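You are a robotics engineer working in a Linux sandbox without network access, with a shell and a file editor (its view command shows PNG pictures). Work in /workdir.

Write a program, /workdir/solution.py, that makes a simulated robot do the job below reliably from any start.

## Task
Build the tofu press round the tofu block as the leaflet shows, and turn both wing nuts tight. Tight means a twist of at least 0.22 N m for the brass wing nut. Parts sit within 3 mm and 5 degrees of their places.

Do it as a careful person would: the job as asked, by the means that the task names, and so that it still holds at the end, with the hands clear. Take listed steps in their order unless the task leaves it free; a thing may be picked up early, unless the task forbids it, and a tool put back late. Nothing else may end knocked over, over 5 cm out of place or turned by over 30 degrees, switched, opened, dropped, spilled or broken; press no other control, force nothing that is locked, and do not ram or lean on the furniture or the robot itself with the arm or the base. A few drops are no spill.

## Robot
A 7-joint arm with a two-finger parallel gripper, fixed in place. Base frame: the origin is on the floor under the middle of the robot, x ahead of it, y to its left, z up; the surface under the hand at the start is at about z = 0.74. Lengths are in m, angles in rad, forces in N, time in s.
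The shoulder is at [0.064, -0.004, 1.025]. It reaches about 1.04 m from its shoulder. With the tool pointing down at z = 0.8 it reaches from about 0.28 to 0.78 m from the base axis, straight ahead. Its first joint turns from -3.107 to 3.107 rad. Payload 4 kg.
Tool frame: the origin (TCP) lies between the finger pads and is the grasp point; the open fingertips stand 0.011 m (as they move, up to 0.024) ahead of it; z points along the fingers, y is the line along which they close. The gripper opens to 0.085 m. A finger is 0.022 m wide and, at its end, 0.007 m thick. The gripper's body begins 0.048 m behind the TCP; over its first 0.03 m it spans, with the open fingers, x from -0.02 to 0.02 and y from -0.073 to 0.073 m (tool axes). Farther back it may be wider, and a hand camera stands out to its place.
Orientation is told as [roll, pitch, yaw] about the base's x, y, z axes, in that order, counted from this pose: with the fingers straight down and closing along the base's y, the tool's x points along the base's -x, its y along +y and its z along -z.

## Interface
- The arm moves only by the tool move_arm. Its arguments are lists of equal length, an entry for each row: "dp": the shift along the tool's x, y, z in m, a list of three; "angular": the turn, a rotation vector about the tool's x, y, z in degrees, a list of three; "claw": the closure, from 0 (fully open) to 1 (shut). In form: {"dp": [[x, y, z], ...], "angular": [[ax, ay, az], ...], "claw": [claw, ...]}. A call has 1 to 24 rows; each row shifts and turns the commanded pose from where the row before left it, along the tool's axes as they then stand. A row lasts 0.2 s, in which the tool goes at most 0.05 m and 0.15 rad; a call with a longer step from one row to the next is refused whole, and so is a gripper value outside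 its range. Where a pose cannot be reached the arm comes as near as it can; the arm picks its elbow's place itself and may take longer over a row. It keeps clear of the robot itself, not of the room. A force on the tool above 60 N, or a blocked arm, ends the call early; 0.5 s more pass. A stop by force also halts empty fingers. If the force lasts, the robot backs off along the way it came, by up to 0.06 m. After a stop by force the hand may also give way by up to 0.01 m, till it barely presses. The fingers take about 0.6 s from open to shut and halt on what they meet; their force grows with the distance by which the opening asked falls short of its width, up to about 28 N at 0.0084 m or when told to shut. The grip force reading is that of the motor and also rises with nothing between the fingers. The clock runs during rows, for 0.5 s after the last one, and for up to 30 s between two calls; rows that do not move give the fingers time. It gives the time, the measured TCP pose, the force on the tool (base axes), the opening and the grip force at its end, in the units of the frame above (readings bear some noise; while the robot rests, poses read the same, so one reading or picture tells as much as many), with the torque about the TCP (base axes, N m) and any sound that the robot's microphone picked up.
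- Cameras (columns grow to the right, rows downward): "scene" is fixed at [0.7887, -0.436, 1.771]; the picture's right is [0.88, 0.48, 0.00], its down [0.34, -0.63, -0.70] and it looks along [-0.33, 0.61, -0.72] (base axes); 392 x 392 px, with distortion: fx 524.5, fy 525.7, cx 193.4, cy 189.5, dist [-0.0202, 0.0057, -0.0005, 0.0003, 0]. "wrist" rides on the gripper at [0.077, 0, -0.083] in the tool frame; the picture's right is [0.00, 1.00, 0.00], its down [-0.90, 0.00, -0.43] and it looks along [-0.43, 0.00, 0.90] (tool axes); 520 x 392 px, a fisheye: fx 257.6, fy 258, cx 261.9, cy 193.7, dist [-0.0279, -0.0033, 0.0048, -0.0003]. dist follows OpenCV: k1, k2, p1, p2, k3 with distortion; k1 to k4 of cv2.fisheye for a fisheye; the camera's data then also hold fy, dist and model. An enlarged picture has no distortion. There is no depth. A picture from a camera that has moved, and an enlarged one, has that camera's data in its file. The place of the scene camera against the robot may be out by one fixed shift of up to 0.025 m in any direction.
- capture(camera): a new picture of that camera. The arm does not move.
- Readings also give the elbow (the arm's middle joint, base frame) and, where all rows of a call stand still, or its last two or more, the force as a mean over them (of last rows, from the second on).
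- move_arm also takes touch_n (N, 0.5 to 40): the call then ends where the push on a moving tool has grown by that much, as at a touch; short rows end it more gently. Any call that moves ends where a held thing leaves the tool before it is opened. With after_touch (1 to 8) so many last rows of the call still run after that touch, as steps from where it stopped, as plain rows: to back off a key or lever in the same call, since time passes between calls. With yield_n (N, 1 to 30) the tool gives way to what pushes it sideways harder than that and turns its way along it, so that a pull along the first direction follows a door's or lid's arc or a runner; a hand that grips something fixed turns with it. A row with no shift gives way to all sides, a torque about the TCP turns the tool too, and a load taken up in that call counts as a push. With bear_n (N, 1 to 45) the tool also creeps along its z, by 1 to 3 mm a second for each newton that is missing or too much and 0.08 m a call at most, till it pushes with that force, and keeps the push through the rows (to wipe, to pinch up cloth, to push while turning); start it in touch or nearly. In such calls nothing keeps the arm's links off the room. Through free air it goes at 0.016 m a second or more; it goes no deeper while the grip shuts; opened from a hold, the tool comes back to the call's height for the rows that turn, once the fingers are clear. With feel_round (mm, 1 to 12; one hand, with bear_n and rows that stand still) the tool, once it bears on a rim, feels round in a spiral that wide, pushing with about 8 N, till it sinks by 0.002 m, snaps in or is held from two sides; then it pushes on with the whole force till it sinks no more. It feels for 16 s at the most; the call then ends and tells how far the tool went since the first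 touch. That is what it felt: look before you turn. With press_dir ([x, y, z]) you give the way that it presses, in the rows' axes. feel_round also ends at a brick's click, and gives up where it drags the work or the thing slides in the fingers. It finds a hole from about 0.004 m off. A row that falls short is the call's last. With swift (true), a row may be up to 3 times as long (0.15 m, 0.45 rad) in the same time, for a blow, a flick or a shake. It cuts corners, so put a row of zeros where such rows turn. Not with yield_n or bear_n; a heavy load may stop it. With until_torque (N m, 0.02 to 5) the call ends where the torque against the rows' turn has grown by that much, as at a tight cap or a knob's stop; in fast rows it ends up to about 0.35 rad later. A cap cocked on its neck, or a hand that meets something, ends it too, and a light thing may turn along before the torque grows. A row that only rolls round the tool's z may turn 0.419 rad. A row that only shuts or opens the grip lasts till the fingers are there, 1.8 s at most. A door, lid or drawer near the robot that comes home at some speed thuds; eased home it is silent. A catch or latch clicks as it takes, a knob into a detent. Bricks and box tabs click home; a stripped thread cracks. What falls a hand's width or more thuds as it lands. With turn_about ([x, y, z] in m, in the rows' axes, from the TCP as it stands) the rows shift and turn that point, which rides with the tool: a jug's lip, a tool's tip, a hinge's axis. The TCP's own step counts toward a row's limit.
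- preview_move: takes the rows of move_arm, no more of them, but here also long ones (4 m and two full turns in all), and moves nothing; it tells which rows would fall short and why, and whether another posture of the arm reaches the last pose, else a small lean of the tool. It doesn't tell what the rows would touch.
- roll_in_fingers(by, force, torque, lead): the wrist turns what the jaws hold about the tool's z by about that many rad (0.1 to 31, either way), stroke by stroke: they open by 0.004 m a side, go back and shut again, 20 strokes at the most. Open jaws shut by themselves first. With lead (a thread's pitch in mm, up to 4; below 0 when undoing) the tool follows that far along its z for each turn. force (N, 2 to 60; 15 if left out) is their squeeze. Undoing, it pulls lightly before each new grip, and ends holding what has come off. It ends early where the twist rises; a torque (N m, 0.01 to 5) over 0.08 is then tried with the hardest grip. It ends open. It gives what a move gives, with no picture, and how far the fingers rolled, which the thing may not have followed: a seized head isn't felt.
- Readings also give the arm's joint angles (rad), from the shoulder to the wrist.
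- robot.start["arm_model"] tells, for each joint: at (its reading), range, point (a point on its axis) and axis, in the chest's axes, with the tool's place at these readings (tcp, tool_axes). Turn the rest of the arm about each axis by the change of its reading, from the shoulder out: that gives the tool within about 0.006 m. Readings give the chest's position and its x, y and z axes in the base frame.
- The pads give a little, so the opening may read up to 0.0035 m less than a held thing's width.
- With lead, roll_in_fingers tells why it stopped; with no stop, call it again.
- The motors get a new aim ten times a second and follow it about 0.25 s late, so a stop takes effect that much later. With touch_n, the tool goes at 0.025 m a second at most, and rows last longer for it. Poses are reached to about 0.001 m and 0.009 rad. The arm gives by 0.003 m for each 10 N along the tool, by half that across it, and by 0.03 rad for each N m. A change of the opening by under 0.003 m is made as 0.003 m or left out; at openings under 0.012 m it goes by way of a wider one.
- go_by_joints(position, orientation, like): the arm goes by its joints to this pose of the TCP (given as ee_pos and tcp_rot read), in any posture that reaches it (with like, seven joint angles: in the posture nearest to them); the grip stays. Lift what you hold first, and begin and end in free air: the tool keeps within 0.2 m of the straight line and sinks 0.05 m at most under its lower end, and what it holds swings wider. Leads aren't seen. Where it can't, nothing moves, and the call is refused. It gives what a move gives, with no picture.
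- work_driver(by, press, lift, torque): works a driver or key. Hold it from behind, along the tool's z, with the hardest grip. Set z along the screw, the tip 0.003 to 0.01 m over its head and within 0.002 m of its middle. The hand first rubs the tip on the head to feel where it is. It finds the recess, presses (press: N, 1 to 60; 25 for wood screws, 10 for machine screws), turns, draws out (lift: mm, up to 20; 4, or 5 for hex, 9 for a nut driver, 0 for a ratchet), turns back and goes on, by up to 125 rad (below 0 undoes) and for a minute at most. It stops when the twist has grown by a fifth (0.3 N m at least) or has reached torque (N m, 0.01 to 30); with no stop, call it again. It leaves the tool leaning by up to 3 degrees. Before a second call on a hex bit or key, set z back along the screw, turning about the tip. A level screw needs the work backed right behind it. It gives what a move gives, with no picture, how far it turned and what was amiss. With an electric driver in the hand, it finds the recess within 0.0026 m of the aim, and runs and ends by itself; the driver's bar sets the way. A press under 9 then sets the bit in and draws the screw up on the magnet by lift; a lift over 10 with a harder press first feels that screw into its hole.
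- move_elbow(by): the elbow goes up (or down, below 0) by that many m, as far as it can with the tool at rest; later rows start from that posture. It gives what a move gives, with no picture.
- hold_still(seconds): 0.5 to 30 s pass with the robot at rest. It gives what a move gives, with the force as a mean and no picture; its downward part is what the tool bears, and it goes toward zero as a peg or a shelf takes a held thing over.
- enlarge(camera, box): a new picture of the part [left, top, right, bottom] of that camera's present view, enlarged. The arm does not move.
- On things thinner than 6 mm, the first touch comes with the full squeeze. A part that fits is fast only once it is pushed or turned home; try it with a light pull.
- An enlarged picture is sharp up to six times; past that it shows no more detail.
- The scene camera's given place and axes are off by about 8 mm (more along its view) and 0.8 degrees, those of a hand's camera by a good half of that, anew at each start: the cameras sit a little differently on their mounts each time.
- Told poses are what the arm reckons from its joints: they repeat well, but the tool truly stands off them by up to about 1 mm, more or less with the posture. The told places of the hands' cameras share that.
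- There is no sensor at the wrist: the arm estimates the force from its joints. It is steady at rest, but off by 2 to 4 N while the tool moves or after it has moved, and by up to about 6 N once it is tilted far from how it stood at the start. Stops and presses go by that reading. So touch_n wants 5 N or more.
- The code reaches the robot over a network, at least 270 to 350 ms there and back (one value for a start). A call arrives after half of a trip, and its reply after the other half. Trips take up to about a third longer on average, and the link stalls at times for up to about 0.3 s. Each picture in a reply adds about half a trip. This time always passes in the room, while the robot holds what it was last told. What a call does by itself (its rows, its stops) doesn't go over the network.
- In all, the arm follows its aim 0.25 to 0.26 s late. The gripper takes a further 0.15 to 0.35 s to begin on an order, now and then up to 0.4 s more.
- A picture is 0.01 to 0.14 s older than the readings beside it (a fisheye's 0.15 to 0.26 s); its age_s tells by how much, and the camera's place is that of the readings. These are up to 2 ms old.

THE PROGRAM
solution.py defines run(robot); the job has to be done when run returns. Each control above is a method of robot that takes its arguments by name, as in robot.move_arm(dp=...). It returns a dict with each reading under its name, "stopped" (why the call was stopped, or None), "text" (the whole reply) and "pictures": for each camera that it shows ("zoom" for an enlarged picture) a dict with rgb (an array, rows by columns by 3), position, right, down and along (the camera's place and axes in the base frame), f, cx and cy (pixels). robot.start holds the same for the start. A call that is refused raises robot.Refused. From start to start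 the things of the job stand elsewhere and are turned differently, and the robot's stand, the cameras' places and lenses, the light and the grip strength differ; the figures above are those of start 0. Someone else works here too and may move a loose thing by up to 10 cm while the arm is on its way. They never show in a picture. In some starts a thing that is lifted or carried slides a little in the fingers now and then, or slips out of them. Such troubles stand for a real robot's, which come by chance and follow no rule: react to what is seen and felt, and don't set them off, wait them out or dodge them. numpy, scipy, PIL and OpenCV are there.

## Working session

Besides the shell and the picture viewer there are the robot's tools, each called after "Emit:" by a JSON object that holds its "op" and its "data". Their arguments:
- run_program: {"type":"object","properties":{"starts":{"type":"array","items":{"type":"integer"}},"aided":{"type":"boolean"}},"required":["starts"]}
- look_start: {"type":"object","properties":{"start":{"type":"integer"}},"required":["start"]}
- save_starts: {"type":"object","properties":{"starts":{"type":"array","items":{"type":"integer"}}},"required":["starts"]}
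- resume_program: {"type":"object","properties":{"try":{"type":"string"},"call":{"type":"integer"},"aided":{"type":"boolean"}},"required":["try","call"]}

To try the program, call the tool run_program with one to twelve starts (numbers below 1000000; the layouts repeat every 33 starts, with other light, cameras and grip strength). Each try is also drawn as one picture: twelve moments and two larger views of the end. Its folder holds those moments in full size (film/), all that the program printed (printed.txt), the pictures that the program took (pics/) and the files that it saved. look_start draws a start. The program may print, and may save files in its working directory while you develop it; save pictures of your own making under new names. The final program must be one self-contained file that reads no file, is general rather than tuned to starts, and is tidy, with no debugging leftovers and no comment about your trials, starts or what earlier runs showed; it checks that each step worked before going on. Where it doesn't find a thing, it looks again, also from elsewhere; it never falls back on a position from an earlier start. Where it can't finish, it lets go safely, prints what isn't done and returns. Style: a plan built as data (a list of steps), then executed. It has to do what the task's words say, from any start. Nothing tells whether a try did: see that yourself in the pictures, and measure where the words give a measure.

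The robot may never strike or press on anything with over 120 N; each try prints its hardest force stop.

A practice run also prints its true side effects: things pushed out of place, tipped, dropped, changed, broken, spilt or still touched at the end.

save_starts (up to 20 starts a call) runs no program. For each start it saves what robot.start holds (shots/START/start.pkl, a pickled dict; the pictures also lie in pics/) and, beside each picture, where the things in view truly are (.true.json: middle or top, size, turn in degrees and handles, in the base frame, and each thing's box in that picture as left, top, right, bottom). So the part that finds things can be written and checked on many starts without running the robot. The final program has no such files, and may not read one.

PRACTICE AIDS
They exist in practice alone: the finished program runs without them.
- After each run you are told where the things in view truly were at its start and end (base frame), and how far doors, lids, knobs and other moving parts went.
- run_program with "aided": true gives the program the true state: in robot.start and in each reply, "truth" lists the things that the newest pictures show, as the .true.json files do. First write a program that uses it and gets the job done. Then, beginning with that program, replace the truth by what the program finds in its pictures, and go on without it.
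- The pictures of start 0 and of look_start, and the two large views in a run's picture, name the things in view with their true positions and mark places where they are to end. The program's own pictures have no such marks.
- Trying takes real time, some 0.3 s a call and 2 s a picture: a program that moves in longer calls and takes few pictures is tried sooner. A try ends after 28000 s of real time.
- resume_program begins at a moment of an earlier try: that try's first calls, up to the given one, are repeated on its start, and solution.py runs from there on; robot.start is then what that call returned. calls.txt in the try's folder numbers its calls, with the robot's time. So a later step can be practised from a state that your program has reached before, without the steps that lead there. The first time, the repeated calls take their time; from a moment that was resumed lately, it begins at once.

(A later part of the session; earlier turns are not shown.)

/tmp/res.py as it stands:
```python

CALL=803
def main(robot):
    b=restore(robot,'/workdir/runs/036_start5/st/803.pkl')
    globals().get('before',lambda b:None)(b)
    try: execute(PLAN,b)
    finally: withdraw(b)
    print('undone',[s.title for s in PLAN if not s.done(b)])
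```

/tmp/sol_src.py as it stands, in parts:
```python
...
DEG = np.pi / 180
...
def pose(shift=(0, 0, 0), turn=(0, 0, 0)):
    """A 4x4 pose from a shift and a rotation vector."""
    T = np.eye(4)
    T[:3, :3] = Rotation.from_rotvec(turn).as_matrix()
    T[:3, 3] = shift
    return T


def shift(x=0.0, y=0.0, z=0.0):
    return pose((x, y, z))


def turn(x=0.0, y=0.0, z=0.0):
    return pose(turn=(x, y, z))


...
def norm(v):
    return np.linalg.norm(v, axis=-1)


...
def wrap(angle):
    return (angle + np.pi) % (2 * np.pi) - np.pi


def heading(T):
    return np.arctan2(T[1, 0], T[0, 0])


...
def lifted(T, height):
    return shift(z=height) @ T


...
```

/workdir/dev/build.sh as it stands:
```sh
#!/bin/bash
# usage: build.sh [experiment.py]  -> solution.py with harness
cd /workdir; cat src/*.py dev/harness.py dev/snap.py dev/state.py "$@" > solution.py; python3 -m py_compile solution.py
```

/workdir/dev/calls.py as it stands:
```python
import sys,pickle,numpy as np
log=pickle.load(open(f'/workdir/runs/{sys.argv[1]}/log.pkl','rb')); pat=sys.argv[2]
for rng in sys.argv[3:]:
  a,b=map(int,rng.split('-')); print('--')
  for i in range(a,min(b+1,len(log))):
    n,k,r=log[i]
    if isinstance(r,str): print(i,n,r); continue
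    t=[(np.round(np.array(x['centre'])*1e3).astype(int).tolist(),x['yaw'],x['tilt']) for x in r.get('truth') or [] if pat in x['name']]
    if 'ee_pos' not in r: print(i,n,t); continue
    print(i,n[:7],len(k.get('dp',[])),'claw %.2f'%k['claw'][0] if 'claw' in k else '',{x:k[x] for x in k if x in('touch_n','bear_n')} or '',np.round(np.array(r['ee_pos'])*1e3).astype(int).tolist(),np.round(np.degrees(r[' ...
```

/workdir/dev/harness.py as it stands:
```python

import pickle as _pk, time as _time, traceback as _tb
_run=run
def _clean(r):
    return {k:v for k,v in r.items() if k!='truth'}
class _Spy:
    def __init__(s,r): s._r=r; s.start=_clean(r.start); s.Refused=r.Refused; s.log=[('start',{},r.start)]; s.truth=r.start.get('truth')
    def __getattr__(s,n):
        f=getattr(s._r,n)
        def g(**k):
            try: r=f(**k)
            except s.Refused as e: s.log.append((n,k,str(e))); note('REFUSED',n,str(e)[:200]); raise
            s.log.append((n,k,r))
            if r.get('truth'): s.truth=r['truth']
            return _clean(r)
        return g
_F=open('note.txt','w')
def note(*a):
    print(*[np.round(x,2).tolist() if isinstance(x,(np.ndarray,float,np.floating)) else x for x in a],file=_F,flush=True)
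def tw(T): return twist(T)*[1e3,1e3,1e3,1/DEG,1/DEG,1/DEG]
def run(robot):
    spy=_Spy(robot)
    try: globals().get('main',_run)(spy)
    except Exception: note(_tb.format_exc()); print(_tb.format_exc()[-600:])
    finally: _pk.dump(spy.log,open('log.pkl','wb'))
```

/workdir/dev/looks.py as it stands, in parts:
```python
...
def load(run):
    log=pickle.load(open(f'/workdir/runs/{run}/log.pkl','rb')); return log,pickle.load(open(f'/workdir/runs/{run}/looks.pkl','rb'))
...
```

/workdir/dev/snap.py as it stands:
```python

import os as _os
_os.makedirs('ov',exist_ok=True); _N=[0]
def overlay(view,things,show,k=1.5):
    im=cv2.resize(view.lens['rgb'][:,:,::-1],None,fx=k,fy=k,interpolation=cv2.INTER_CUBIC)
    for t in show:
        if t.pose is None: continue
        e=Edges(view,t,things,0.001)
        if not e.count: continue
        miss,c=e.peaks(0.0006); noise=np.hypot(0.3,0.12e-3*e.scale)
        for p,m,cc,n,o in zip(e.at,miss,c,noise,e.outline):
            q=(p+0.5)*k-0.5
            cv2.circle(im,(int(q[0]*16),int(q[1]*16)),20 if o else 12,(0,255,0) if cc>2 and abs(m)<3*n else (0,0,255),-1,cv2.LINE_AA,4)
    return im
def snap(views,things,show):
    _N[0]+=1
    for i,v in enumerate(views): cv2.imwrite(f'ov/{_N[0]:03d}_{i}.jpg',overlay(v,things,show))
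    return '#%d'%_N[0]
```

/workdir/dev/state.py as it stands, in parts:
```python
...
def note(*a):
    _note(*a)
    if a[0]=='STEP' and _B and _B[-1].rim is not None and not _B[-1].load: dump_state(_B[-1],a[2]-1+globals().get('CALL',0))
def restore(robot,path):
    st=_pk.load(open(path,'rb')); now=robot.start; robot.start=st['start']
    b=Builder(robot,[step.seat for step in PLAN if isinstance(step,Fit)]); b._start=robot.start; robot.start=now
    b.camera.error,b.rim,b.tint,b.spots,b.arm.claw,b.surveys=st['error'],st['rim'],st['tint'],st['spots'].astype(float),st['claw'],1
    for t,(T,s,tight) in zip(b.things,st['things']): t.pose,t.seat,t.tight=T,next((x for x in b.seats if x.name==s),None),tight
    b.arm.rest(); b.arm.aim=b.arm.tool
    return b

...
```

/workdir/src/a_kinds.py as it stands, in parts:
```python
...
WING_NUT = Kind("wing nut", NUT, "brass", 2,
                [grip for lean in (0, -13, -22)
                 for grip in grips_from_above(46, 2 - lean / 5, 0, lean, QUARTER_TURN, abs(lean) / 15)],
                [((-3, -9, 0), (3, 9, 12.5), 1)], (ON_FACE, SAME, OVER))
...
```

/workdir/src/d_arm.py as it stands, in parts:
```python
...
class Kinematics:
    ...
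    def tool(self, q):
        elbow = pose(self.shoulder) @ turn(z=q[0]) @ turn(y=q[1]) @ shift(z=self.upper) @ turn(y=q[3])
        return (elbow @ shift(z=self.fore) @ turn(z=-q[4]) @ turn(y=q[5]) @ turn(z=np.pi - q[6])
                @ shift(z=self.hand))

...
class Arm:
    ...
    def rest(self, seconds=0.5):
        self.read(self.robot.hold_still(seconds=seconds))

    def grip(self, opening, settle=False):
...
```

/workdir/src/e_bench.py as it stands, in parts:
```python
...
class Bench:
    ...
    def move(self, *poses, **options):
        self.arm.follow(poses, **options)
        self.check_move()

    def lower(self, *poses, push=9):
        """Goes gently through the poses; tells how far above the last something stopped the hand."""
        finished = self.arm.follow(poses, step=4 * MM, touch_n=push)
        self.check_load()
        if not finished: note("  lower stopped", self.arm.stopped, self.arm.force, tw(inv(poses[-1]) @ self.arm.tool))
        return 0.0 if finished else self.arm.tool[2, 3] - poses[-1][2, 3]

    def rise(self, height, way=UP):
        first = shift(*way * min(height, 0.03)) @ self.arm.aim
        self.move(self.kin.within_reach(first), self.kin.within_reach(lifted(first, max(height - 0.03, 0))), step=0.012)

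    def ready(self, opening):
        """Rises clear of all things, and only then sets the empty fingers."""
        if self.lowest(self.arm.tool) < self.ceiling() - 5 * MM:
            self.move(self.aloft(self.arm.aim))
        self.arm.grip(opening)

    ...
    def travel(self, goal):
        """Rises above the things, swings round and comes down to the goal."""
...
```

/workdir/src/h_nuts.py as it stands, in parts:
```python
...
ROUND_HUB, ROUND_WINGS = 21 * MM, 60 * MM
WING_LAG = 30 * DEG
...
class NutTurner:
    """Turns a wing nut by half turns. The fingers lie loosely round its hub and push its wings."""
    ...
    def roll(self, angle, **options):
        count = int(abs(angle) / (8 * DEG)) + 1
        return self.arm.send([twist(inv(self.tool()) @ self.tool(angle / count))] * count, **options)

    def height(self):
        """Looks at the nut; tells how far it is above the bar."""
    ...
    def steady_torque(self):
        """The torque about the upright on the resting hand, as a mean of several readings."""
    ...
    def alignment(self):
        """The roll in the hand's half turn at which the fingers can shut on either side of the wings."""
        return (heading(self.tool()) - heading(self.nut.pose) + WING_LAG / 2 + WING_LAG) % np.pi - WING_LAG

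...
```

```bash
cd /workdir; python3 - <<'E'
import cv2,numpy as np,glob
fs=['runs/047_start7/ov/'+n for n in ('009_0.jpg','010_0.jpg','010_1.jpg','013_0.jpg','015_0.jpg','021_0.jpg')]
ims=[cv2.resize(cv2.imread(f),(440,440)) for f in fs]
cv2.imwrite('out/v7.png',np.vstack([np.hstack(ims[:3]),np.hstack(ims[3:])]))
E
python3 dev/calls.py 047_start7 "firm tofu block" 98-112 168-206 2>&1 | cut -c1-200 | head -60
```

```text
--
98 move_ar 14 claw 0.18  [461, -90, 911] [0, 0, -108] op 0.0704 gf 0.1 F [-0.4, 0.6, -0.9]   [([462, -91, 765], -108.0, 0)]
99 move_ar 5 claw 0.18  [460, -90, 832] [0, 0, -108] op 0.0704 gf 0.1 F [-0.1, -0.6, 0.0]   [([462, -91, 765], -108.0, 0)]
100 enlarge [([462, -91, 765], -108.0, 0)]
101 move_ar 3 claw 0.18  [461, -91, 812] [0, 0, -108] op 0.0704 gf 0.0 F [-0.4, 0.0, 0.1]   [([462, -91, 765], -108.0, 0)]
102 move_ar 12 claw 0.18 {'touch_n': 9} [462, -91, 772] [0, 0, -108] op 0.0704 gf 0.1 F [-0.3, -0.1, 0.9]   [([462, -91, 765], -108.0, 0)]
103 move_ar 1 claw 0.37  [462, -91, 772] [0, 0, -108] op 0.0544 gf 0.1 F [-0.3, -0.2, 0.8]   [([462, -91, 765], -108.0, 0)]
104 hold_st 0   [462, -91, 772] [0, 0, -108] op 0.0544 gf 0.1 F [-0.4, 0.0, 0.8]   [([462, -91, 765], -108.0, 0)]
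105 move_ar 1 claw 0.45  [462, -91, 771] [0, 0, -108] op 0.0481 gf 0.9 F [0.1, -0.3, 0.3] stopped in row 1: the held thing left the tool; the commande  [([462, -91, 765], -108.0, 0)]
106 hold_st 0   [462, -91, 771] [0, 0, -108] op 0.0475 gf 0.6 F [0.1, -0.4, 0.2]   [([462, -91, 765], -108.0, 0)]
107 move_ar 8 claw 0.45  [462, -91, 825] [0, 0, -108] op 0.0481 gf 1.3 F [-0.2, -0.3, -1.4]   [([462, -91, 800], -108.0, 0)]
108 enlarge [([462, -91, 797], -108.0, 0)]
109 enlarge [([462, -91, 794], -108.0, 0)]
110 move_ar 8 claw 0.45  [462, -91, 886] [0, 0, -108] op 0.0475 gf 0.0 F [0.0, 0.7, 0.1]   [([460, -91, 765], -108.0, 0)]
111 move_ar 13 claw 0.45  [670, -49, 827] [0, 0, -168] op 0.0475 gf 0.0 F [-0.8, -0.1, -0.3]   [([460, -91, 765], -108.0, 0)]
112 move_ar 3 claw 0.45  [670, -50, 808] [0, 0, -168] op 0.0475 gf 0.0 F [-0.1, 0.6, 1.3]   [([460, -91, 765], -108.0, 0)]
--
168 move_ar 3 claw 0.00  [460, -20, 968] [-18, -4, -29] op 0.0851 gf 0.0 F [0.4, -0.3, -1.5]   [([460, -91, 765], -108.0, 0)]
169 capture [([460, -91, 765], -108.0, 0)]
170 enlarge [([460, -91, 765], -108.0, 0)]
171 move_ar 1 claw 0.18  [460, -20, 968] [-18, -4, -29] op 0.0704 gf 0.0 F [0.4, -0.5, -1.5]   [([460, -91, 765], -108.0, 0)]
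172 move_ar 19 claw 0.18  [458, -90, 911] [0, 0, -108] op 0.0704 gf 0.1 F [0.1, 0.6, 0.5]   [([460, -91, 765], -108.0, 0)]
173 move_ar 5 claw 0.18  [458, -90, 831] [0, 0, -108] op 0.0704 gf 0.1 F [1.3, 1.0, 0.4]   [([460, -91, 765], -108.0, 0)]
174 enlarge [([460, -91, 765], -108.0, 0)]
175 enlarge [([460, -91, 765], -108.0, 0)]
176 move_ar 5 claw 0.18  [458, -90, 912] [0, 0, -108] op 0.0704 gf 0.0 F [0.1, -0.5, -0.9]   [([460, -91, 765], -108.0, 0)]
177 move_ar 1 claw 0.30  [458, -90, 912] [0, 0, -108] op 0.0605 gf 0.1 F [0.1, -0.4, -1.0]   [([460, -91, 765], -108.0, 0)]
178 move_ar 4 claw 0.30  [459, -92, 914] [1, -3, -108] op 0.0605 gf 0.0 F [0.4, 0.1, -0.1]   [([460, -91, 765], -108.0, 0)]
179 move_ar 5 claw 0.30  [459, -92, 827] [1, -3, -108] op 0.0605 gf 0.0 F [-1.0, 0.2, 1.1]   [([460, -91, 765], -108.0, 0)]
180 enlarge [([460, -91, 765], -108.0, 0)]
181 enlarge [([460, -91, 765], -108.0, 0)]
182 move_ar 3 claw 0.30  [459, -92, 807] [1, -3, -108] op 0.0605 gf 0.0 F [-0.5, -0.1, 0.1]   [([460, -91, 765], -108.0, 0)]
183 move_ar 12 claw 0.30 {'touch_n': 9} [459, -92, 767] [1, -3, -108] op 0.0605 gf 0.1 F [0.2, 0.0, 0.0]   [([460, -91, 765], -108.0, 0)]
184 move_ar 1 claw 0.37  [460, -92, 768] [1, -3, -108] op 0.0544 gf 0.0 F [0.3, -0.2, 0.0]   [([460, -91, 765], -108.0, 0)]
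185 hold_st 0   [460, -92, 768] [1, -3, -108] op 0.0544 gf 0.0 F [0.3, 0.0, 0.0]   [([460, -91, 765], -108.0, 0)]
186 move_ar 1 claw 0.45  [460, -92, 768] [1, -3, -108] op 0.0464 gf 2.3 F [0.4, -0.1, 0.3]   [([460, -91, 765], -108.0, 0)]
187 hold_st 0   [460, -92, 768] [1, -3, -108] op 0.0464 gf 2.4 F [0.7, 0.0, 0.2]   [([460, -91, 765], -108.0, 0)]
188 move_ar 8 claw 0.45  [459, -92, 828] [1, -3, -108] op 0.0461 gf 1.6 F [0.0, 0.0, -1.1]   [([460, -90, 825], -108.0, 0)]
189 enlarge [([460, -90, 825], -108.0, 0)]
190 enlarge [([460, -90, 825], -108.0, 0)]
191 move_ar 13 claw 0.45  [529, 34, 920] [0, -1, -161] op 0.0464 gf 1.3 F [1.2, -1.7, -1.1]   [([532, 35, 917], -161.0, 2)]
192 move_ar 13 claw 0.45  [555, 210, 918] [0, -3, 141] op 0.0464 gf 2.2 F [-0.3, 0.5, -2.7]   [([556, 209, 915], 141.0, 1)]
193 move_ar 3 claw 0.45  [554, 210, 919] [0, -3, 141] op 0.0461 gf 2.3 F [-0.3, 0.2, -2.9]   [([556, 209, 916], 141.0, 1)]
194 go_by_j 0   [555, 210, 919] [0, -3, 140] op 0.0464 gf 1.9 F [-0.8, 1.2, -2.1]   [([557, 208, 916], 140.0, 0)]
195 move_ar 5 claw 0.45  [555, 210, 838] [1, -3, 140] op 0.0461 gf 1.3 F [0.7, -0.2, -1.7]   [([556, 209, 835], 140.0, 0)]
196 enlarge [([556, 209, 835], 140.0, 0)]
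197 enlarge [([557, 209, 835], 140.0, 0)]
198 enlarge [([557, 209, 835], 140.0, 0)]
199 enlarge [([557, 209, 835], 140.0, 0)]
200 move_ar 6 claw 0.45  [554, 211, 804] [1, -3, 140] op 0.0461 gf 1.4 F [1.4, 0.7, -1.3]   [([556, 209, 801], 140.0, 0)]
201 enlarge [([556, 209, 801], 140.0, 0)]
202 enlarge [([556, 209, 801], 140.0, 0)]
203 move_ar 3 claw 0.45  [555, 210, 804] [0, -3, 140] op 0.0461 gf 1.8 F [1.2, 0.8, -1.7]   [([557, 209, 801], 140.0, 0)]
204 move_ar 8 claw 0.45  [555, 210, 864] [0, -3, 140] op 0.0464 gf 1.7 F [0.3, -0.2, -1.2]   [([557, 209, 862], 140.0, 0)]
205 move_ar 17 claw 0.45  [668, -50, 919] [0, -3, -160] op 0.0461 gf 1.8 F [0.4, 0.4, -2.3]   [([670, -50, 916], -160.0, 0)]
206 move_ar 6 claw 0.45  [668, -50, 804] [0, -3, -160] op 0.0461 gf 1.6 F [-0.5, -0.4, -2.1]   [([670, -50, 802], -160.0, 0)]
```

View /workdir/out/v7.png

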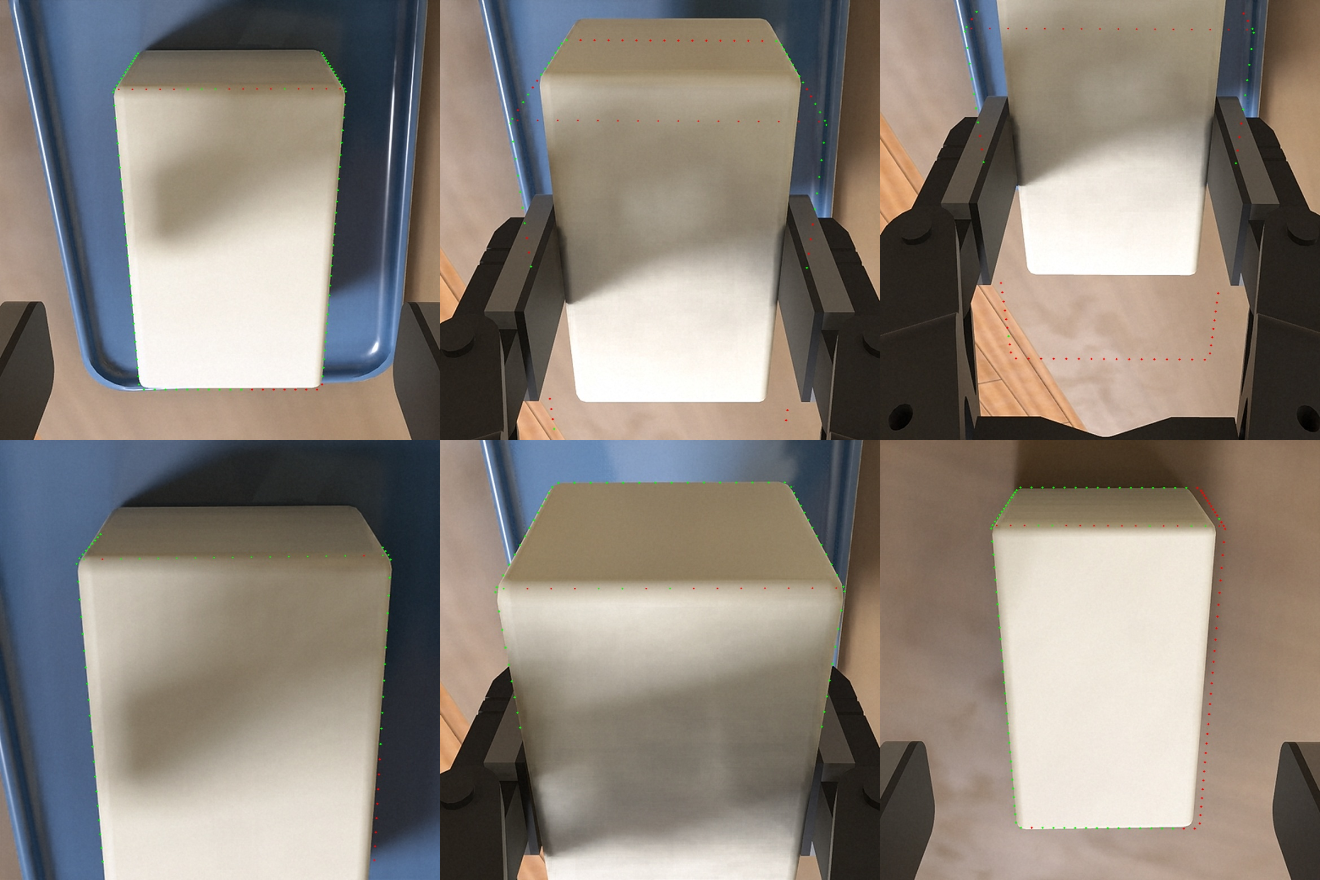

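```bash
cd /workdir; cat > dev/t45.py <<'E'
import pickle,glob,sys,numpy as np
for d in sorted(glob.glob(sys.argv[1])):
    try: log=pickle.load(open(d+'/log.pkl','rb'))
    except Exception: continue
    i=0
    while i<len(log):
        n,k,r=log[i]
        if n=='move_arm' and len(k['claw'])==1 and abs(k['claw'][0]-(1-0.047/0.0853))<0.002:
            j=i; out=[]
            while j<len(log):
                n2,k2,r2=log[j]
                if n2=='move_arm' and abs(k2['claw'][0]-k['claw'][0])>0.01: break
                if isinstance(r2,dict) and 'opening' in r2:
                    t=[t for t in r2.get('truth') or [] if 'tofu block' in t['name']]
                    dz=(t[0]['centre'][2]-r2['ee_pos'][2])*1000 if t else np.nan
                    out.append('%.1f/%.1f/%.0f%s'%(r2['opening']*1000,r2['gripper_force'],dz,'!' if 'left' in (r2['stopped'] or '') else ''))
                j+=1
            print(d[5:],i,' '.join(out[:9]),'..',out[-1]); i=j
        i+=1
    del log
E
python3 dev/t45.py 'runs/04[67]_*'; cat dev/t41.py | head -30
```

```text
046_start18 158 46.1/4.2/-8 46.1/3.9/-8 46.1/3.6/-8 46.1/3.2/-8 46.1/3.8/-15 46.1/3.9/-15 46.1/3.5/-15 46.1/3.3/-16 46.1/3.3/-15 .. 46.1/4.0/-15
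046_start22 121 46.8/7.2/-8 48.0/1.7/-7 48.0/1.8/-7 48.0/1.8/-7 48.0/1.9/-7 48.0/1.5/-7 48.0/1.6/-7 48.0/1.5/-7 48.0/1.9/-7 .. 48.0/2.5/-7
046_start29 131 47.1/2.6/-8 47.1/3.7/-8 46.7/1.8/-8 46.7/2.9/-8 46.7/2.2/-8 46.7/2.4/-8 46.7/2.1/-8 46.7/3.0/-8 .. 46.7/3.0/-8
046_start30 111 48.1/2.0/-8 48.1/2.5/-8 47.6/2.4/-18! .. 47.6/2.4/-18!
046_start30 150 48.1/2.7/-6 48.1/2.7/-6 47.6/1.7/-7 47.6/2.1/-8 47.6/1.3/-8 47.6/2.2/-7 47.6/1.6/-7 47.6/1.5/-8 47.6/2.0/-8 .. 47.6/2.1/-7
046_start32 116 48.5/2.0/-8 48.5/1.5/-8 48.1/1.2/-18! .. 48.1/1.2/-18!
046_start32 156 48.1/2.5/-7 48.1/2.3/-7 48.1/1.9/-7 48.1/1.6/-7 48.1/1.7/-7 48.1/1.9/-7 48.1/2.2/-8 48.1/2.3/-8 48.1/2.2/-7 .. 48.1/1.6/-8
046_start66 107 47.1/3.3/-7 46.7/2.9/-7 46.7/3.1/-8 46.7/2.4/-7 46.7/2.0/-7 46.7/2.9/-7 46.7/2.8/-7 46.7/2.8/-14 46.7/2.0/-14 .. 46.7/2.5/-13
046_start67 114 48.1/2.8/-8 47.5/1.9/-8 47.5/2.1/-8 47.5/2.1/-7 47.5/1.8/-7 47.5/1.6/-8 47.5/2.3/-7 47.5/2.1/-8 47.5/1.5/-8 .. 47.5/2.4/-9
047_start2 109 46.8/3.7/-8 46.8/3.5/-8 46.8/2.9/-8 46.8/3.2/-7 46.8/2.3/-7 46.4/2.6/-7 46.8/2.0/-8 46.8/2.9/-8 46.8/3.3/-8 .. 46.8/3.3/-8
047_start22 124 47.2/3.4/-8 47.2/2.8/-8 46.8/2.6/-8 46.8/2.6/-9 46.8/3.0/-8 46.8/2.6/-8 46.8/2.4/-8 46.8/2.1/-8 46.8/2.8/-8 .. 46.8/2.9/-8
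047_start25 148 48.0/1.7/-8 48.0/2.7/-8 50.0/0.0/-63! .. 50.0/0.0/-63!
047_start25 187 48.0/2.8/-7 47.6/2.9/-7 47.6/2.1/-7 47.6/2.6/-7 47.6/2.1/-7 47.6/2.0/-13 47.6/1.9/-13 47.6/2.7/-12 47.6/1.9/-13 .. 47.6/1.7/-12
047_start3 111 47.5/3.0/-7 47.5/2.7/-7 47.5/1.9/-7 47.5/1.8/-12! .. 47.5/1.8/-12!
047_start3 152 47.5/2.6/-7 47.5/3.0/-7 47.5/2.3/-7 47.5/2.0/-7 47.5/1.7/-7 47.5/2.2/-7 47.5/2.2/-6 47.5/1.8/-6 .. 47.5/1.8/-6
047_start31 117 45.9/3.7/-8 46.5/3.7/-8 45.9/3.5/-8 45.9/3.7/-8 45.9/2.8/-8 45.9/3.2/-8 45.9/3.6/-8 45.9/2.9/-8 45.9/3.6/-8 .. 45.9/3.0/-8
047_start4 187 48.5/4.2/-9 48.5/4.0/-9 47.6/1.9/-10! .. 47.6/1.9/-10!
047_start4 223 48.5/2.4/-7 47.9/2.1/-6 50.0/7.1/-37! .. 50.0/7.1/-37!
047_start4 263 47.9/1.9/-9 47.9/1.9/-9 47.9/1.9/-9 47.9/2.1/-9 47.9/2.2/-13 47.9/1.8/-13 47.9/1.8/-13 47.9/1.5/-12 47.9/2.2/-12 .. 47.9/2.6/-13
047_start6 115 42.4/16.7/-9 47.6/2.0/-8 47.2/1.1/-8! .. 47.2/1.1/-8!
047_start6 156 46.0/3.1/-5 46.0/3.3/-5 45.6/2.4/-5 45.6/3.4/-9 45.6/2.6/-9 45.6/2.2/-9 45.6/2.1/-9 45.6/2.6/-9 .. 45.6/2.6/-9
047_start7 105 48.1/0.9/-6! 47.5/0.6/-6 48.1/1.3/-25 47.5/0.0/-121 47.5/0.0/-62 47.5/0.0/-43 47.5/0.0/-3 .. 47.5/0.0/-3
047_start7 186 46.4/2.3/-3 46.4/2.4/-3 46.1/1.6/-3 46.4/1.3/-3 46.4/2.2/-3 46.1/2.3/-3 46.4/1.9/-3 46.1/1.3/-3 46.1/1.4/-3 .. 46.1/1.9/-3
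047_start7 276 46.8/3.0/-7 46.8/2.7/-7 46.4/1.3/-7 46.4/1.7/-7 46.4/1.8/-7 46.4/1.0/-7 46.4/1.6/-7 46.4/1.7/-7 .. 46.4/1.7/-7
import pickle,sys,os,types,glob,numpy as np,cv2
os.makedirs('/tmp/w',exist_ok=True); os.chdir('/tmp/w')
m=types.ModuleType('sol'); sys.modules['sol']=m
exec(compile(open('/tmp/solution_039.py').read(),'sol','exec'),m.__dict__)
globals().update({k:v for k,v in m.__dict__.items() if not k.startswith('__')})
W=np.arange(47,54.1,0.5); S={w:tofu_block(w) for w in W}
for run in sys.argv[1:]:
    log=pickle.load(open(f'/workdir/runs/{run}/log.pkl','rb')); looks=pickle.load(open(f'/workdir/runs/{run}/looks.pkl','rb'))
    b=Bench(types.SimpleNamespace(start=log[0][2]))
    def width(pics,T,opening):
        vs=[View(p,b.camera,opening) for p in pics]; res=[]
        for w in W:
            t=Thing(TOFU_BLOCK,T.copy()); t.shape=S[w]
            fit(vs,{t:sigmas(3,3,0.1,0.1,0.1,2)},[t],reaches=WIDE_REACH)
            cost=0
            for e in visible_edges(vs,t,[t],3*MM):
                miss,c=e.peaks(2*MM); cost+=(np.minimum(abs(miss/e.scale)/MM,1.5)**2*e.outline).sum()
            res.append(cost)
        return float(W[np.argmin(res)])
    out=[]
    for L in looks:
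        if L['name']=='measure' and L['thing']==2 and not L['before'][2][1] and L['after'][2] is not None:
            b.camera.error=L['error']
            out.append((L['first'],width([log[i][2]['pictures']['zoom'] for i in range(L['first'],L['last'])],L['after'][2],L['opening'])))
    print(run,out)
```

```bash
cd /workdir; for s in 4 3 2; do echo == $s; grep -E "felt|steady|stance|  nut " runs/047_start$s/note.txt | cut -c1-190; grep -c "stroke" runs/047_start$s/note.txt; done; ls dev | tr '\n' ' '
```

```text
== 4
  stance [0.0, 0.0, 90.0] 0.47
  nut #83 0.88 [0.15, 0.2, -0.49, -0.0, -0.0, 0.36] 124.66
  felt -0.05 [0.01, 0.71] 0.66
  steady [0.52, -0.08, 0.05, 0.53, 0.29]
  steady [-0.13, -0.14, -0.15, -0.13, -0.14]
  nut #84 0.96 [0.23, -0.16, -0.25, -0.0, 0.0, 5.14] 117.98
  stance [0.0, 0.0, 90.0] 0.45
  nut #102 0.96 [0.42, 1.11, 0.92, -0.0, -0.0, -1.11] 126.06
  felt 0.02 [0.0, 0.12, 0.32, 0.6] 0.62
  steady [0.6, 0.5, 0.48, -0.02, -0.05]
  steady [-0.03, -0.03, -0.05, -0.03, -0.04]
  nut #103 0.55 [-0.42, -0.61, 0.89, -0.0, 0.0, 1.23] 118.76
26
== 3
  stance [0.0, 0.0, 90.0] 0.49
  nut #92 0.9 [0.1, 0.14, -0.33, -0.0, 0.0, -1.15] 124.19
  felt 0.08 [-0.07, -0.11, 0.48, 0.31, 0.7] 0.78
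  steady [0.5, 0.45, 0.44, 0.39, 0.35]
  steady [-0.03, -0.04, -0.03, -0.02, -0.02]
  nut #93 0.93 [0.5, 0.1, 0.02, -0.0, 0.01, 6.4] 118.01
  stance [0.0, 0.0, 90.0] 0.45
  nut #111 0.89 [0.11, 0.09, -0.47, 0.01, 0.0, -1.61] 125.01
  felt -0.26 [0.02, -0.04, 0.07, 0.59] 0.33
  steady [-0.14, -0.15, -0.13, -0.14, -0.13]
  steady [-0.14, -0.12, -0.11, -0.13, -0.12]
  felt -0.16 [0.12, 0.81] 0.65
  steady [-0.2, 0.27, -0.15, -0.03, 0.53]
  steady [-0.15, -0.14, -0.16, -0.14, -0.16]
  felt -0.12 [0.71] 0.59
  steady [0.37, 0.32, 0.3, 0.45, -0.06]
  steady [-0.29, -0.28, -0.27, -0.25, -0.28]
  nut #112 0.87 [0.22, -0.42, -0.5, -0.0, 0.01, 5.84] 117.59
28
== 2
  stance [0.0, 0.0, 90.0] 0.45
  nut #71 0.86 [-0.42, -0.88, -1.25, 0.0, -0.01, 1.94] 124.41
  felt 0.06 [-0.01, -0.01, 0.02, 0.43, 0.07, 0.14, 0.22, 0.56] 0.62
  steady [0.68, 0.62, 1.08, 0.45, -0.06]
  steady [-0.05, -0.05, -0.04, -0.05, -0.05]
  nut #72 0.99 [0.18, -0.73, -0.45, -0.0, 0.01, 5.69] 117.57
  stance [0.0, 0.0, 90.0] 0.45
  nut #85 0.96 [-0.12, -0.02, 0.51, 0.0, -0.0, -1.81] 125.5
  felt 0.08 [0.04, 0.44, 0.75] 0.83
  steady [0.7, 0.74, -0.01, 0.0, 0.0]
  steady [-0.01, -0.01, 0.01, 0.01, -0.01]
  felt -0.06 [0.21, 0.64] 0.58
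  steady [1.09, 0.35, 0.38, 0.14, 0.01]
  steady [0.09, 0.09, 0.1, 0.09, 0.1]
  felt 0.01 [0.28, 1.0] 1.01
  steady [0.77, 0.67, 0.68, 0.58, 0.67]
  steady [0.19, 0.18, 0.19, 0.18, 0.18]
  nut #86 0.94 [-0.54, -0.84, 0.11, 0.0, -0.0, 6.36] 118.08
28
aid.py base.py build.sh calls.py data.py dbg.py ed.py harness.py held.py looks.py m2.py meas.py mos.py r1.py r2.py replay.py res.sh sheet.py snap.py state.py sum.sh t1.py t10.py t11.py t12.py t13.py t14.py t15.py t2.py t20.py t21.py t22.py t23.py t24.py t25.py t26.py t27.py t28.py t29.py t3.py t30.py t31.py t32.py t33.py t34.py t35.py t36.py t4.py t40.py t41.py t42.py t43.py t44.py t45.py t5.py t6.py t7.py t8.py t9.py tab.py two.sh x1.py x2.py x3.py x4.py x5.py x6.py x7.py x8.py 
```

```bash
cd /workdir; for f in dev/x[1-8].py dev/r[12].py; do echo "== $f $(wc -l < $f)"; grep -n -i -E "nut|torque" $f | head -4 | cut -c1-170; done; cat dev/res.sh; grep STEP runs/047_start4/note.txt | tail -4; ls runs/047_start4/st | sort -n | tail -4; grep -h -o -i "crack[a-z ]*" runs/04*/calls.txt | sort | uniq -c
```

```text
== dev/x1.py 40
25:    for name,ds in (('steel press bed',(0.3,0.4)),('press lid',(0.26,)),('slatted drain board',(0.26,)),('dark cross bar',(0.3,)),('brass wing nut',(0.24,)),('long sid
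== dev/x2.py 11
== dev/x3.py 23
== dev/x4.py 18
2:STEPS=[(DRAIN_BOARD,shift(z=.018),.004),(TOFU_BLOCK,shift(z=.032),.003)]+[(LONG_BOARD,shift(0,s*.036,.014),.009) for s in (1,-1)]+[(SHORT_BOARD,shift(s*.054,0,.022)@QUA
4:    b,bed=aided_setup(robot,Handler); nuts=[]
7:        seats=[seat@turn(z=a) for a in np.arange(0,6.28,np.pi/(6 if k is WING_NUT else 1))]
16:        if k is WING_NUT: NutTurner(b,part).tighten(); nuts.append(part)
== dev/x5.py 10
5:    seat=b.fetch(WING_NUT,seats,.01); tr(robot,'nut')
9:    b.line_up(seat,.005); note(b.misfit(b.load,seat)*1000,arm.angles); tr(robot,'nut')
== dev/x6.py 30
3:    b=resumed(robot,Handler,'020_start2'); arm=b.arm; nut=b.load
6:        note(tag,(inv(stud)@arm.tool)[:3,3]*1000,'F',arm.force,'Tz',round(arm.torque[2],3),'q',arm.angles[[2,6]],'op',arm.opening*1000,arm.stopped and arm.stopped[:50])
11:            if 'nut' in t['name'] and t['centre'][2]>.8: note('      truth',np.array(t['centre'])*1000,t['yaw'],t['tilt'],np.array(t['foot_top_z'])*1000)
13:    def hub(z,a): return stud@shift(z=z)@turn(x=10*DEG)@turn(z=heading(inv(stud)@nut.pose)+a)@DOWN@shift(z=.005-fingertip(.021))
== dev/x7.py 14
== dev/x8.py 24
== dev/r1.py 12
== dev/r2.py 10
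#!/bin/bash
# usage: res.sh runfolder call [extra.py] : builds a solution that goes on from that saved state
cd /workdir; cat > /tmp/res.py <<EE

CALL=$2
def main(robot):
    b=restore(robot,'/workdir/runs/$1/st/$2.pkl')
    globals().get('before',lambda b:None)(b)
    try: execute(PLAN,b)
    finally: withdraw(b)
    print('undone',[s.title for s in PLAN if not s.done(b)])
EE
dev/build.sh /tmp/res.py $3
STEP fitting the second wing nut 863
STEP fitting the second wing nut 900
STEP tightening the second wing nut 966
STEP checking the finished press 1077
862.pkl
899.pkl
965.pkl
1076.pkl
```

```bash
cd /workdir; cat > /tmp/probe.py <<'EE'

CALL=1076
def main(robot):
    b=restore(robot,'/workdir/runs/047_start4/st/1076.pkl'); arm=b.arm; arm.astray=False
    for nut in [t for t in b.things if t.kind is WING_NUT]:
        def yaw():
            c=[t for t in robot.truth if 'nut' in t['name'] and norm(np.array(t['centre'][:2])-nut.pose[:2,3])<0.02]
            return c[0]['yaw'] if c else None
        def step(a,n,stop):
            out=[]
            for _ in range(n):
                T.roll(a*DEG); v=[arm.torque[2]]
                for _ in range(2): arm.rest(); v.append(arm.torque[2])
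                out.append('%.1f:%s:%s'%(heading(arm.aim)/DEG,yaw(),'/'.join('%.2f'%(x-idle) for x in v)))
                if stop(np.mean(v)-idle): break
            return out
        T=NutTurner(b,nut); b.ready(ROUND_WINGS); b.travel(lifted(T.tool(T.alignment()),0.03)); T.height()
        b.lower(T.tool(T.alignment())); arm.grip(ROUND_HUB); arm.rest(); idle=T.steady_torque(); y0=yaw()
        note('NUT left at',y0,'idle',idle,'hand',heading(arm.aim)/DEG)
        note('BACK',' '.join(step(-1.5,60,lambda v:yaw() is not None and (yaw()-y0)%180>12 and (yaw()-y0)%180<90)))
        T.roll(40*DEG)
        note('ON',' '.join(step(1,60,lambda v:v>0.7)))
        arm.grip(ROUND_WINGS); b.rise(0.04)
EE
dev/build.sh /tmp/probe.py
```

```text
(no output)
```

Emit:
{"op": "resume_program", "data": {"try": "047_start4", "call": 1076, "aided": true}}

```text
start 4: the program ran to its end; ended at 3109 s after 571 calls; force stops 0; side effects: none; picture: runs/048_start4/film.png
truly, at the start (base frame, m): steel press bed middle [0.466, 0.148, 0.805], turned -102.0 degrees; slatted drain board middle [0.32, 0.054, 0.747], turned 180.0 degrees; firm tofu block middle [0.299, -0.092, 0.765], turned -99.0 degrees; long side board middle [0.508, 0.377, 0.78], turned -107.0 degrees; long side board middle [0.556, 0.362, 0.78], turned -107.0 degrees; short end board middle [0.412, 0.406, 0.776], turned -107.0 degrees; short end board middle [0.46, 0.391, 0.776], turned -107.0 degrees; press lid middle [0.464, -0.095, 0.755], turned -100.0 degrees; dark cross bar middle [0.595, -0.139, 0.747], turned -98.0 degrees; brass wing nut middle [0.429, 0.598, 0.749], turned 68.0 degrees; brass wing nut middle [0.283, 0.145, 0.749], turned 0.0 degrees; board rack middle [0.484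, 0.384, 0.749], turned -107.0 degrees
truly, at the end (base frame, m): steel press bed middle [0.466, 0.148, 0.805], turned -102.0 degrees; firm tofu block middle [0.466, 0.149, 0.792], turned 77.0 degrees; long side board middle [0.431, 0.156, 0.788], turned -102.0 degrees; long side board middle [0.501, 0.141, 0.788], turned -102.0 degrees; short end board middle [0.477, 0.201, 0.792], turned 168.0 degrees; short end board middle [0.455, 0.096, 0.792], turned 168.0 degrees; press lid middle [0.466, 0.148, 0.828], turned 78.0 degrees; dark cross bar middle [0.466, 0.149, 0.851], turned 77.0 degrees; brass wing nut middle [0.447, 0.062, 0.87], turned -101.0 degrees; brass wing nut middle [0.485, 0.234, 0.87], turned -115.0 degrees; blue tofu dish middle [0.299, -0.092, 0.745], turned -96.0 degrees; board rack middle [0.484, 0.384, 0.749], turned -107.0 degrees; leaflet middle [0.764, 0.261, 0.873], turned -79.0 degrees
```

```bash
cd /workdir; grep -E "NUT|BACK|ON |Trace|Error" runs/048_start4/note.txt | fold -w 200
```

```text
NUT left at -95.0 idle 0.03 hand 69.69
BACK 71.2:-95.0:0.01/0.01/0.03 72.7:-95.0:-0.02/-0.02/-0.02 74.2:-95.0:-0.10/-0.11/-0.10 75.7:-95.0:-0.15/-0.15/-0.13 77.2:-95.0:-0.17/-0.16/-0.17 78.7:-95.0:-0.09/-0.10/-0.11 80.2:-95.0:-0.15/-0.13/-
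0.15 81.7:-95.0:-0.18/-0.17/-0.18 83.2:-95.0:-0.18/-0.18/-0.18 84.7:-95.0:-0.20/-0.20/-0.20 86.2:-95.0:-0.24/-0.24/-0.24 87.7:-95.0:-0.18/-0.19/-0.18 89.1:-95.0:-0.11/-0.13/-0.14 90.6:-95.0:-0.07/-0.0
7/-0.07 92.1:-95.0:-0.09/-0.08/-0.07 93.6:-95.0:-0.07/-0.07/-0.08 95.1:-95.0:-0.06/-0.05/-0.06 96.6:-95.0:-0.09/-0.08/-0.09 98.1:-95.0:-0.05/-0.06/-0.05 99.6:-95.0:-0.14/-0.15/-0.16 101.1:-95.0:-0.24/
-0.23/-0.23 102.6:-95.0:-0.25/-0.25/-0.25 104.1:-95.0:-0.19/-0.17/-0.18 105.6:-95.0:-0.22/-0.20/-0.21 107.1:-95.0:-0.19/-0.18/-0.20 108.6:-95.0:-0.30/-0.28/-0.27 110.1:-95.0:-0.21/-0.19/-0.20 111.6:-9
5.0:-0.09/-0.08/-0.10 113.1:-95.0:-0.07/-0.07/-0.07 114.6:-95.0:-0.02/-0.01/-0.02 116.1:-95.0:-0.02/0.01/0.01 117.6:-95.0:-0.06/-0.07/-0.07 118.3:-95.0:-0.58/-0.12/-0.12 119.7:-94.0:-0.71/-0.53/-0.19 
122.2:-92.0:-0.32/-0.20/-0.18 123.4:-89.0:-0.16/-0.33/-0.33 124.9:-89.0:-0.31/-0.30/-0.30 126.2:-82.0:-0.58/-0.26/-0.27
ON 85.4:-82.0:-0.07/-0.07/-0.08 84.5:-82.0:-0.08/-0.09/-0.09 83.5:-82.0:-0.06/-0.06/-0.06 82.5:-82.0:-0.09/-0.09/-0.06 81.5:-82.0:-0.12/-0.12/-0.12 80.5:-82.0:0.00/-0.01/-0.01 79.5:-82.0:0.05/0.06/0.0
6 78.5:-82.0:0.10/0.11/0.11 77.5:-82.0:0.04/0.04/0.05 76.5:-82.0:0.02/0.04/0.04 75.5:-82.0:-0.02/-0.03/-0.02 74.5:-82.0:-0.10/-0.10/-0.10 73.5:-82.0:-0.19/-0.19/-0.20 72.7:-82.0:-0.25/-0.24/-0.24 71.7
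:-82.0:-0.18/-0.19/-0.20 70.7:-82.0:-0.15/-0.16/-0.15 69.7:-82.0:-0.11/-0.11/-0.11 68.7:-82.0:-0.07/-0.06/-0.05 67.7:-82.0:-0.08/-0.09/-0.07 66.7:-82.0:-0.06/-0.07/-0.06 65.7:-82.0:-0.05/-0.06/-0.06 6
4.8:-82.0:-0.03/-0.04/-0.03 63.8:-82.0:-0.02/-0.01/-0.03 63.2:-84.0:0.16/-0.20/-0.20 62.2:-84.0:-0.10/-0.10/-0.11 61.3:-87.0:0.28/-0.17/-0.16 60.0:-87.0:-0.15/-0.15/-0.14 59.3:-88.0:0.42/-0.07/-0.05 5
8.7:-88.0:0.44/0.38/0.54 57.2:-89.0:-0.05/0.00/-0.09 56.2:-89.0:0.29/0.10/0.10 55.2:-90.0:0.28/-0.25/0.40 54.3:-91.0:0.32/0.46/0.13 53.9:-92.0:0.65/0.17/-0.09 52.9:-93.0:0.46/0.58/0.42 50.8:-94.0:-0.0
3/0.42/0.49 50.2:-95.0:0.02/0.58/-0.08 49.5:-95.0:0.33/0.46/0.44 48.1:-96.0:0.06/0.38/0.38 48.2:-98.0:0.78/-0.11/-0.18 47.2:-98.0:0.34/0.47/-0.10 46.2:-99.0:0.40/0.55/0.52 44.7:-100.0:0.31/0.42/0.35 4
4.0:-101.0:0.22/0.38/-0.12 42.8:-102.0:0.04/0.28/-0.13 41.8:-102.0:-0.21/0.29/0.44 42.2:-104.0:0.66/-0.06/0.43 40.2:-104.0:0.03/0.35/0.04 39.1:-105.0:-0.06/0.51/0.60 38.4:-106.0:0.19/0.41/0.01 38.1:-1
07.0:0.49/0.57/0.61 36.9:-108.0:0.24/0.46/0.62 35.7:-108.0:0.01/0.45/0.49 35.9:-110.0:0.82/0.64/-0.01 34.8:-110.0:0.51/0.53/0.41 34.0:-112.0:0.85/0.69/0.37 33.0:-113.0:0.78/0.60/0.50 31.2:-113.0:-0.01
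/0.50/0.48 30.8:-114.0:0.28/0.33/0.44 29.3:-115.0:0.00/0.30/0.35
NUT left at -95.0 idle 0.01 hand 70.39
BACK 71.9:-95.0:0.05/0.05/0.06 73.4:-95.0:-0.06/-0.05/-0.06 74.9:-95.0:0.02/0.02/0.02 76.4:-95.0:0.05/0.05/0.05 77.9:-95.0:-0.12/-0.12/-0.12 79.4:-95.0:-0.03/-0.04/-0.05 80.9:-95.0:-0.14/-0.14/-0.14 8
2.4:-95.0:-0.13/-0.13/-0.14 83.9:-95.0:-0.07/-0.08/-0.08 85.4:-95.0:-0.13/-0.14/-0.12 86.9:-95.0:-0.21/-0.21/-0.20 88.4:-95.0:-0.14/-0.13/-0.13 89.9:-95.0:-0.13/-0.12/-0.12 91.4:-95.0:-0.15/-0.15/-0.1
3 92.9:-95.0:-0.15/-0.16/-0.16 94.4:-95.0:-0.18/-0.20/-0.19 95.9:-95.0:-0.12/-0.12/-0.12 97.4:-95.0:-0.16/-0.17/-0.17 98.9:-95.0:-0.06/-0.05/-0.06 100.4:-95.0:-0.06/-0.05/-0.06 101.9:-95.0:-0.07/-0.07
/-0.05 103.4:-95.0:-0.13/-0.13/-0.12 104.9:-95.0:-0.12/-0.14/-0.14 106.4:-95.0:-0.18/-0.16/-0.15 107.9:-95.0:-0.12/-0.12/-0.12 109.4:-95.0:-0.02/-0.03/-0.02 110.9:-95.0:-0.04/-0.03/-0.02 112.4:-95.0:-
0.04/-0.06/-0.06 113.9:-95.0:-0.12/-0.12/-0.12 115.4:-95.0:-0.06/-0.06/-0.05 116.9:-95.0:-0.04/-0.04/-0.05 118.4:-95.0:-0.13/-0.13/-0.13 119.5:-94.0:-0.57/-0.08/-0.16 120.7:-93.0:-0.70/-0.14/0.02 122.
5:-92.0:-0.49/0.06/0.08 123.4:-88.0:-0.48/-0.01/0.03 125.3:-88.0:0.05/0.06/0.05 126.8:-77.0:-0.36/-0.12/-0.12
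ON 85.8:-77.0:-0.06/-0.06/-0.06 84.8:-77.0:-0.04/-0.03/-0.02 83.8:-77.0:-0.04/-0.04/-0.04 82.8:-77.0:-0.05/-0.04/-0.05 81.8:-77.0:-0.07/-0.07/-0.07 80.8:-77.0:-0.11/-0.12/-0.12 79.8:-77.0:-0.15/-0.14/
-0.13 78.8:-77.0:-0.06/-0.07/-0.07 77.8:-77.0:0.04/0.06/0.04 76.8:-77.0:-0.08/-0.09/-0.10 75.8:-77.0:-0.07/-0.07/-0.06 74.8:-77.0:-0.09/-0.07/-0.08 73.8:-77.0:-0.15/-0.14/-0.15 72.8:-77.0:-0.06/-0.06/
-0.05 71.8:-77.0:-0.10/-0.11/-0.11 70.8:-77.0:-0.09/-0.08/-0.08 69.9:-77.0:-0.13/-0.12/-0.13 68.9:-77.0:-0.11/-0.11/-0.13 68.0:-82.0:-0.09/-0.08/-0.06 67.0:-82.0:0.01/0.01/0.02 66.0:-82.0:-0.00/-0.01/
-0.01 65.0:-82.0:0.01/-0.00/0.01 64.1:-82.0:-0.01/-0.01/-0.01 63.6:-85.0:0.39/-0.15/-0.16 62.2:-85.0:-0.11/-0.11/-0.11 61.2:-85.0:-0.06/-0.05/-0.06 60.2:-85.0:-0.03/-0.04/-0.02 59.8:-88.0:0.51/0.02/0.
02 58.4:-88.0:-0.04/-0.04/-0.03 57.9:-88.0:0.54/0.10/0.09 56.9:-89.0:0.56/0.57/0.15 55.9:-90.0:0.56/0.54/0.44 54.4:-91.0:0.16/-0.03/-0.09 54.2:-91.0:0.56/0.04/-0.12 53.2:-92.0:0.50/-0.16/-0.12 51.9:-9
3.0:0.27/-0.14/-0.09 51.6:-94.0:0.49/-0.06/0.53 50.6:-95.0:0.32/0.49/0.52 48.9:-95.0:0.12/0.51/-0.02 48.9:-96.0:0.76/0.57/0.48 46.9:-97.0:0.09/0.60/0.14 45.6:-99.0:0.23/0.57/0.65 44.7:-99.0:0.08/0.65/
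0.61 45.0:-101.0:1.01/0.76/0.68
```

```bash
cd /workdir; cat > /tmp/probe.py <<'EE'

CALL=1076
def main(robot):
    b=restore(robot,'/workdir/runs/047_start4/st/1076.pkl'); arm=b.arm; arm.astray=False; rec=[]
    for k,nut in enumerate([t for t in b.things if t.kind is WING_NUT]):
        def tr():
            c=[t for t in robot.truth if 'nut' in t['name'] and norm(np.array(t['centre'][:2])-nut.pose[:2,3])<0.02]
            return (c[0]['yaw'],c[0]['centre'][2]) if c else (np.nan,np.nan)
        def step(a,n,rests):
            for _ in range(n):
                T.roll(a*DEG); v=[arm.torque[2]]; y=[tr()[0]]; txt=robot.log[-1][2]['text']
                for _ in range(rests): arm.rest(); v.append(arm.torque[2]); y.append(tr()[0]); txt+=robot.log[-1][2]['text']
                rec.append((k,a,heading(arm.tool)/DEG,y,v,arm.force.tolist()))
                if 'crack' in txt or 'sound' in txt: note('SOUND',y,v,txt[-300:])
                if min(v)>1.6: return False
            return True
        T=NutTurner(b,nut); b.ready(ROUND_WINGS); b.travel(lifted(T.tool(T.alignment()),0.03)); T.height()
        b.lower(T.tool(T.alignment())); note('align',T.alignment()/DEG,tr())
        T.roll(np.pi-T.alignment() if T.alignment()>np.pi/2 else 0) if False else None
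        arm.grip(ROUND_HUB); a0=T.alignment()/DEG
        back=min(a0+25,130); T.roll(-back*DEG); note('backed',back,tr())
        step(3,int((back+190-a0)/3),3)
        for _ in range(2):
            arm.grip(ROUND_WINGS); h=heading(arm.tool)+WING_LAG; nut.pose=shift(*nut.pose[:3,3])@turn(z=h); T.height()
            s=T.alignment(); T.roll(s-np.pi/2-wrap(heading(T.tool(np.pi/2))-heading(arm.aim))); b.move(T.tool(s)); arm.grip(ROUND_HUB)
            note('again',s/DEG,tr())
            if not step(4,int((np.pi-s)/DEG/4),2): break
        arm.grip(ROUND_WINGS); b.rise(0.04)
        _pk.dump(rec,open('rec.pkl','wb'))
        break
EE
dev/build.sh /tmp/probe.py
```

```text
(no output)
```

Emit:
{"op": "resume_program", "data": {"try": "047_start4", "call": 1076, "aided": true}}

```text
start 4: the program ran to its end; ended at 2954 s after 456 calls; force stops 0; side effects: none; picture: runs/049_start4/film.png
truly, at the start (base frame, m): steel press bed middle [0.466, 0.148, 0.805], turned -102.0 degrees; slatted drain board middle [0.32, 0.054, 0.747], turned 180.0 degrees; firm tofu block middle [0.299, -0.092, 0.765], turned -99.0 degrees; long side board middle [0.508, 0.377, 0.78], turned -107.0 degrees; long side board middle [0.556, 0.362, 0.78], turned -107.0 degrees; short end board middle [0.412, 0.406, 0.776], turned -107.0 degrees; short end board middle [0.46, 0.391, 0.776], turned -107.0 degrees; press lid middle [0.464, -0.095, 0.755], turned -100.0 degrees; dark cross bar middle [0.595, -0.139, 0.747], turned -98.0 degrees; brass wing nut middle [0.429, 0.598, 0.749], turned 68.0 degrees; brass wing nut middle [0.283, 0.145, 0.749], turned 0.0 degrees; board rack middle [0.484, 0.384, 0.749], turned -107.0 degrees
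truly, at the end (base frame, m): steel press bed middle [0.467, 0.146, 0.805], turned -106.0 degrees; firm tofu block middle [0.468, 0.146, 0.792], turned 74.0 degrees; long side board middle [0.433, 0.156, 0.788], turned -106.0 degrees; long side board middle [0.502, 0.136, 0.788], turned -106.0 degrees; short end board middle [0.482, 0.197, 0.792], turned 164.0 degrees; short end board middle [0.453, 0.094, 0.792], turned 164.0 degrees; press lid middle [0.467, 0.146, 0.828], turned 74.0 degrees; dark cross bar middle [0.467, 0.146, 0.851], turned 73.0 degrees; brass wing nut middle [0.442, 0.061, 0.87], turned -99.0 degrees; brass wing nut middle [0.492, 0.23, 0.87], turned 150.0 degrees; board rack middle [0.484, 0.384, 0.749], turned -107.0 degrees; leaflet middle [0.764, 0.261, 0.873], turned -79.0 degrees; blue tofu dish middle [0.299, -0.092, 0.745], turned -96.0 degrees
Traceback (most recent call last):
  File "solution.py", line 2256, in run
    try: globals().get('main',_run)(spy)
         ~~~~~~~~~~~~~~~~~~~~~~~~~~^^^^^
  File "solution.py", line 2331, in main
    arm.grip(ROUND_WINGS); h=heading(arm.tool)+WING_LAG; nut.pose=shift(*nut.pose[:3,3])@turn(z=h); T.height()
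                                                                                                    ~~~~~~~~^^
  File "solution.py", line 2050, in height
    raise Lost(nut)
<run_path>.Lost: the wing nut is not where it was
```

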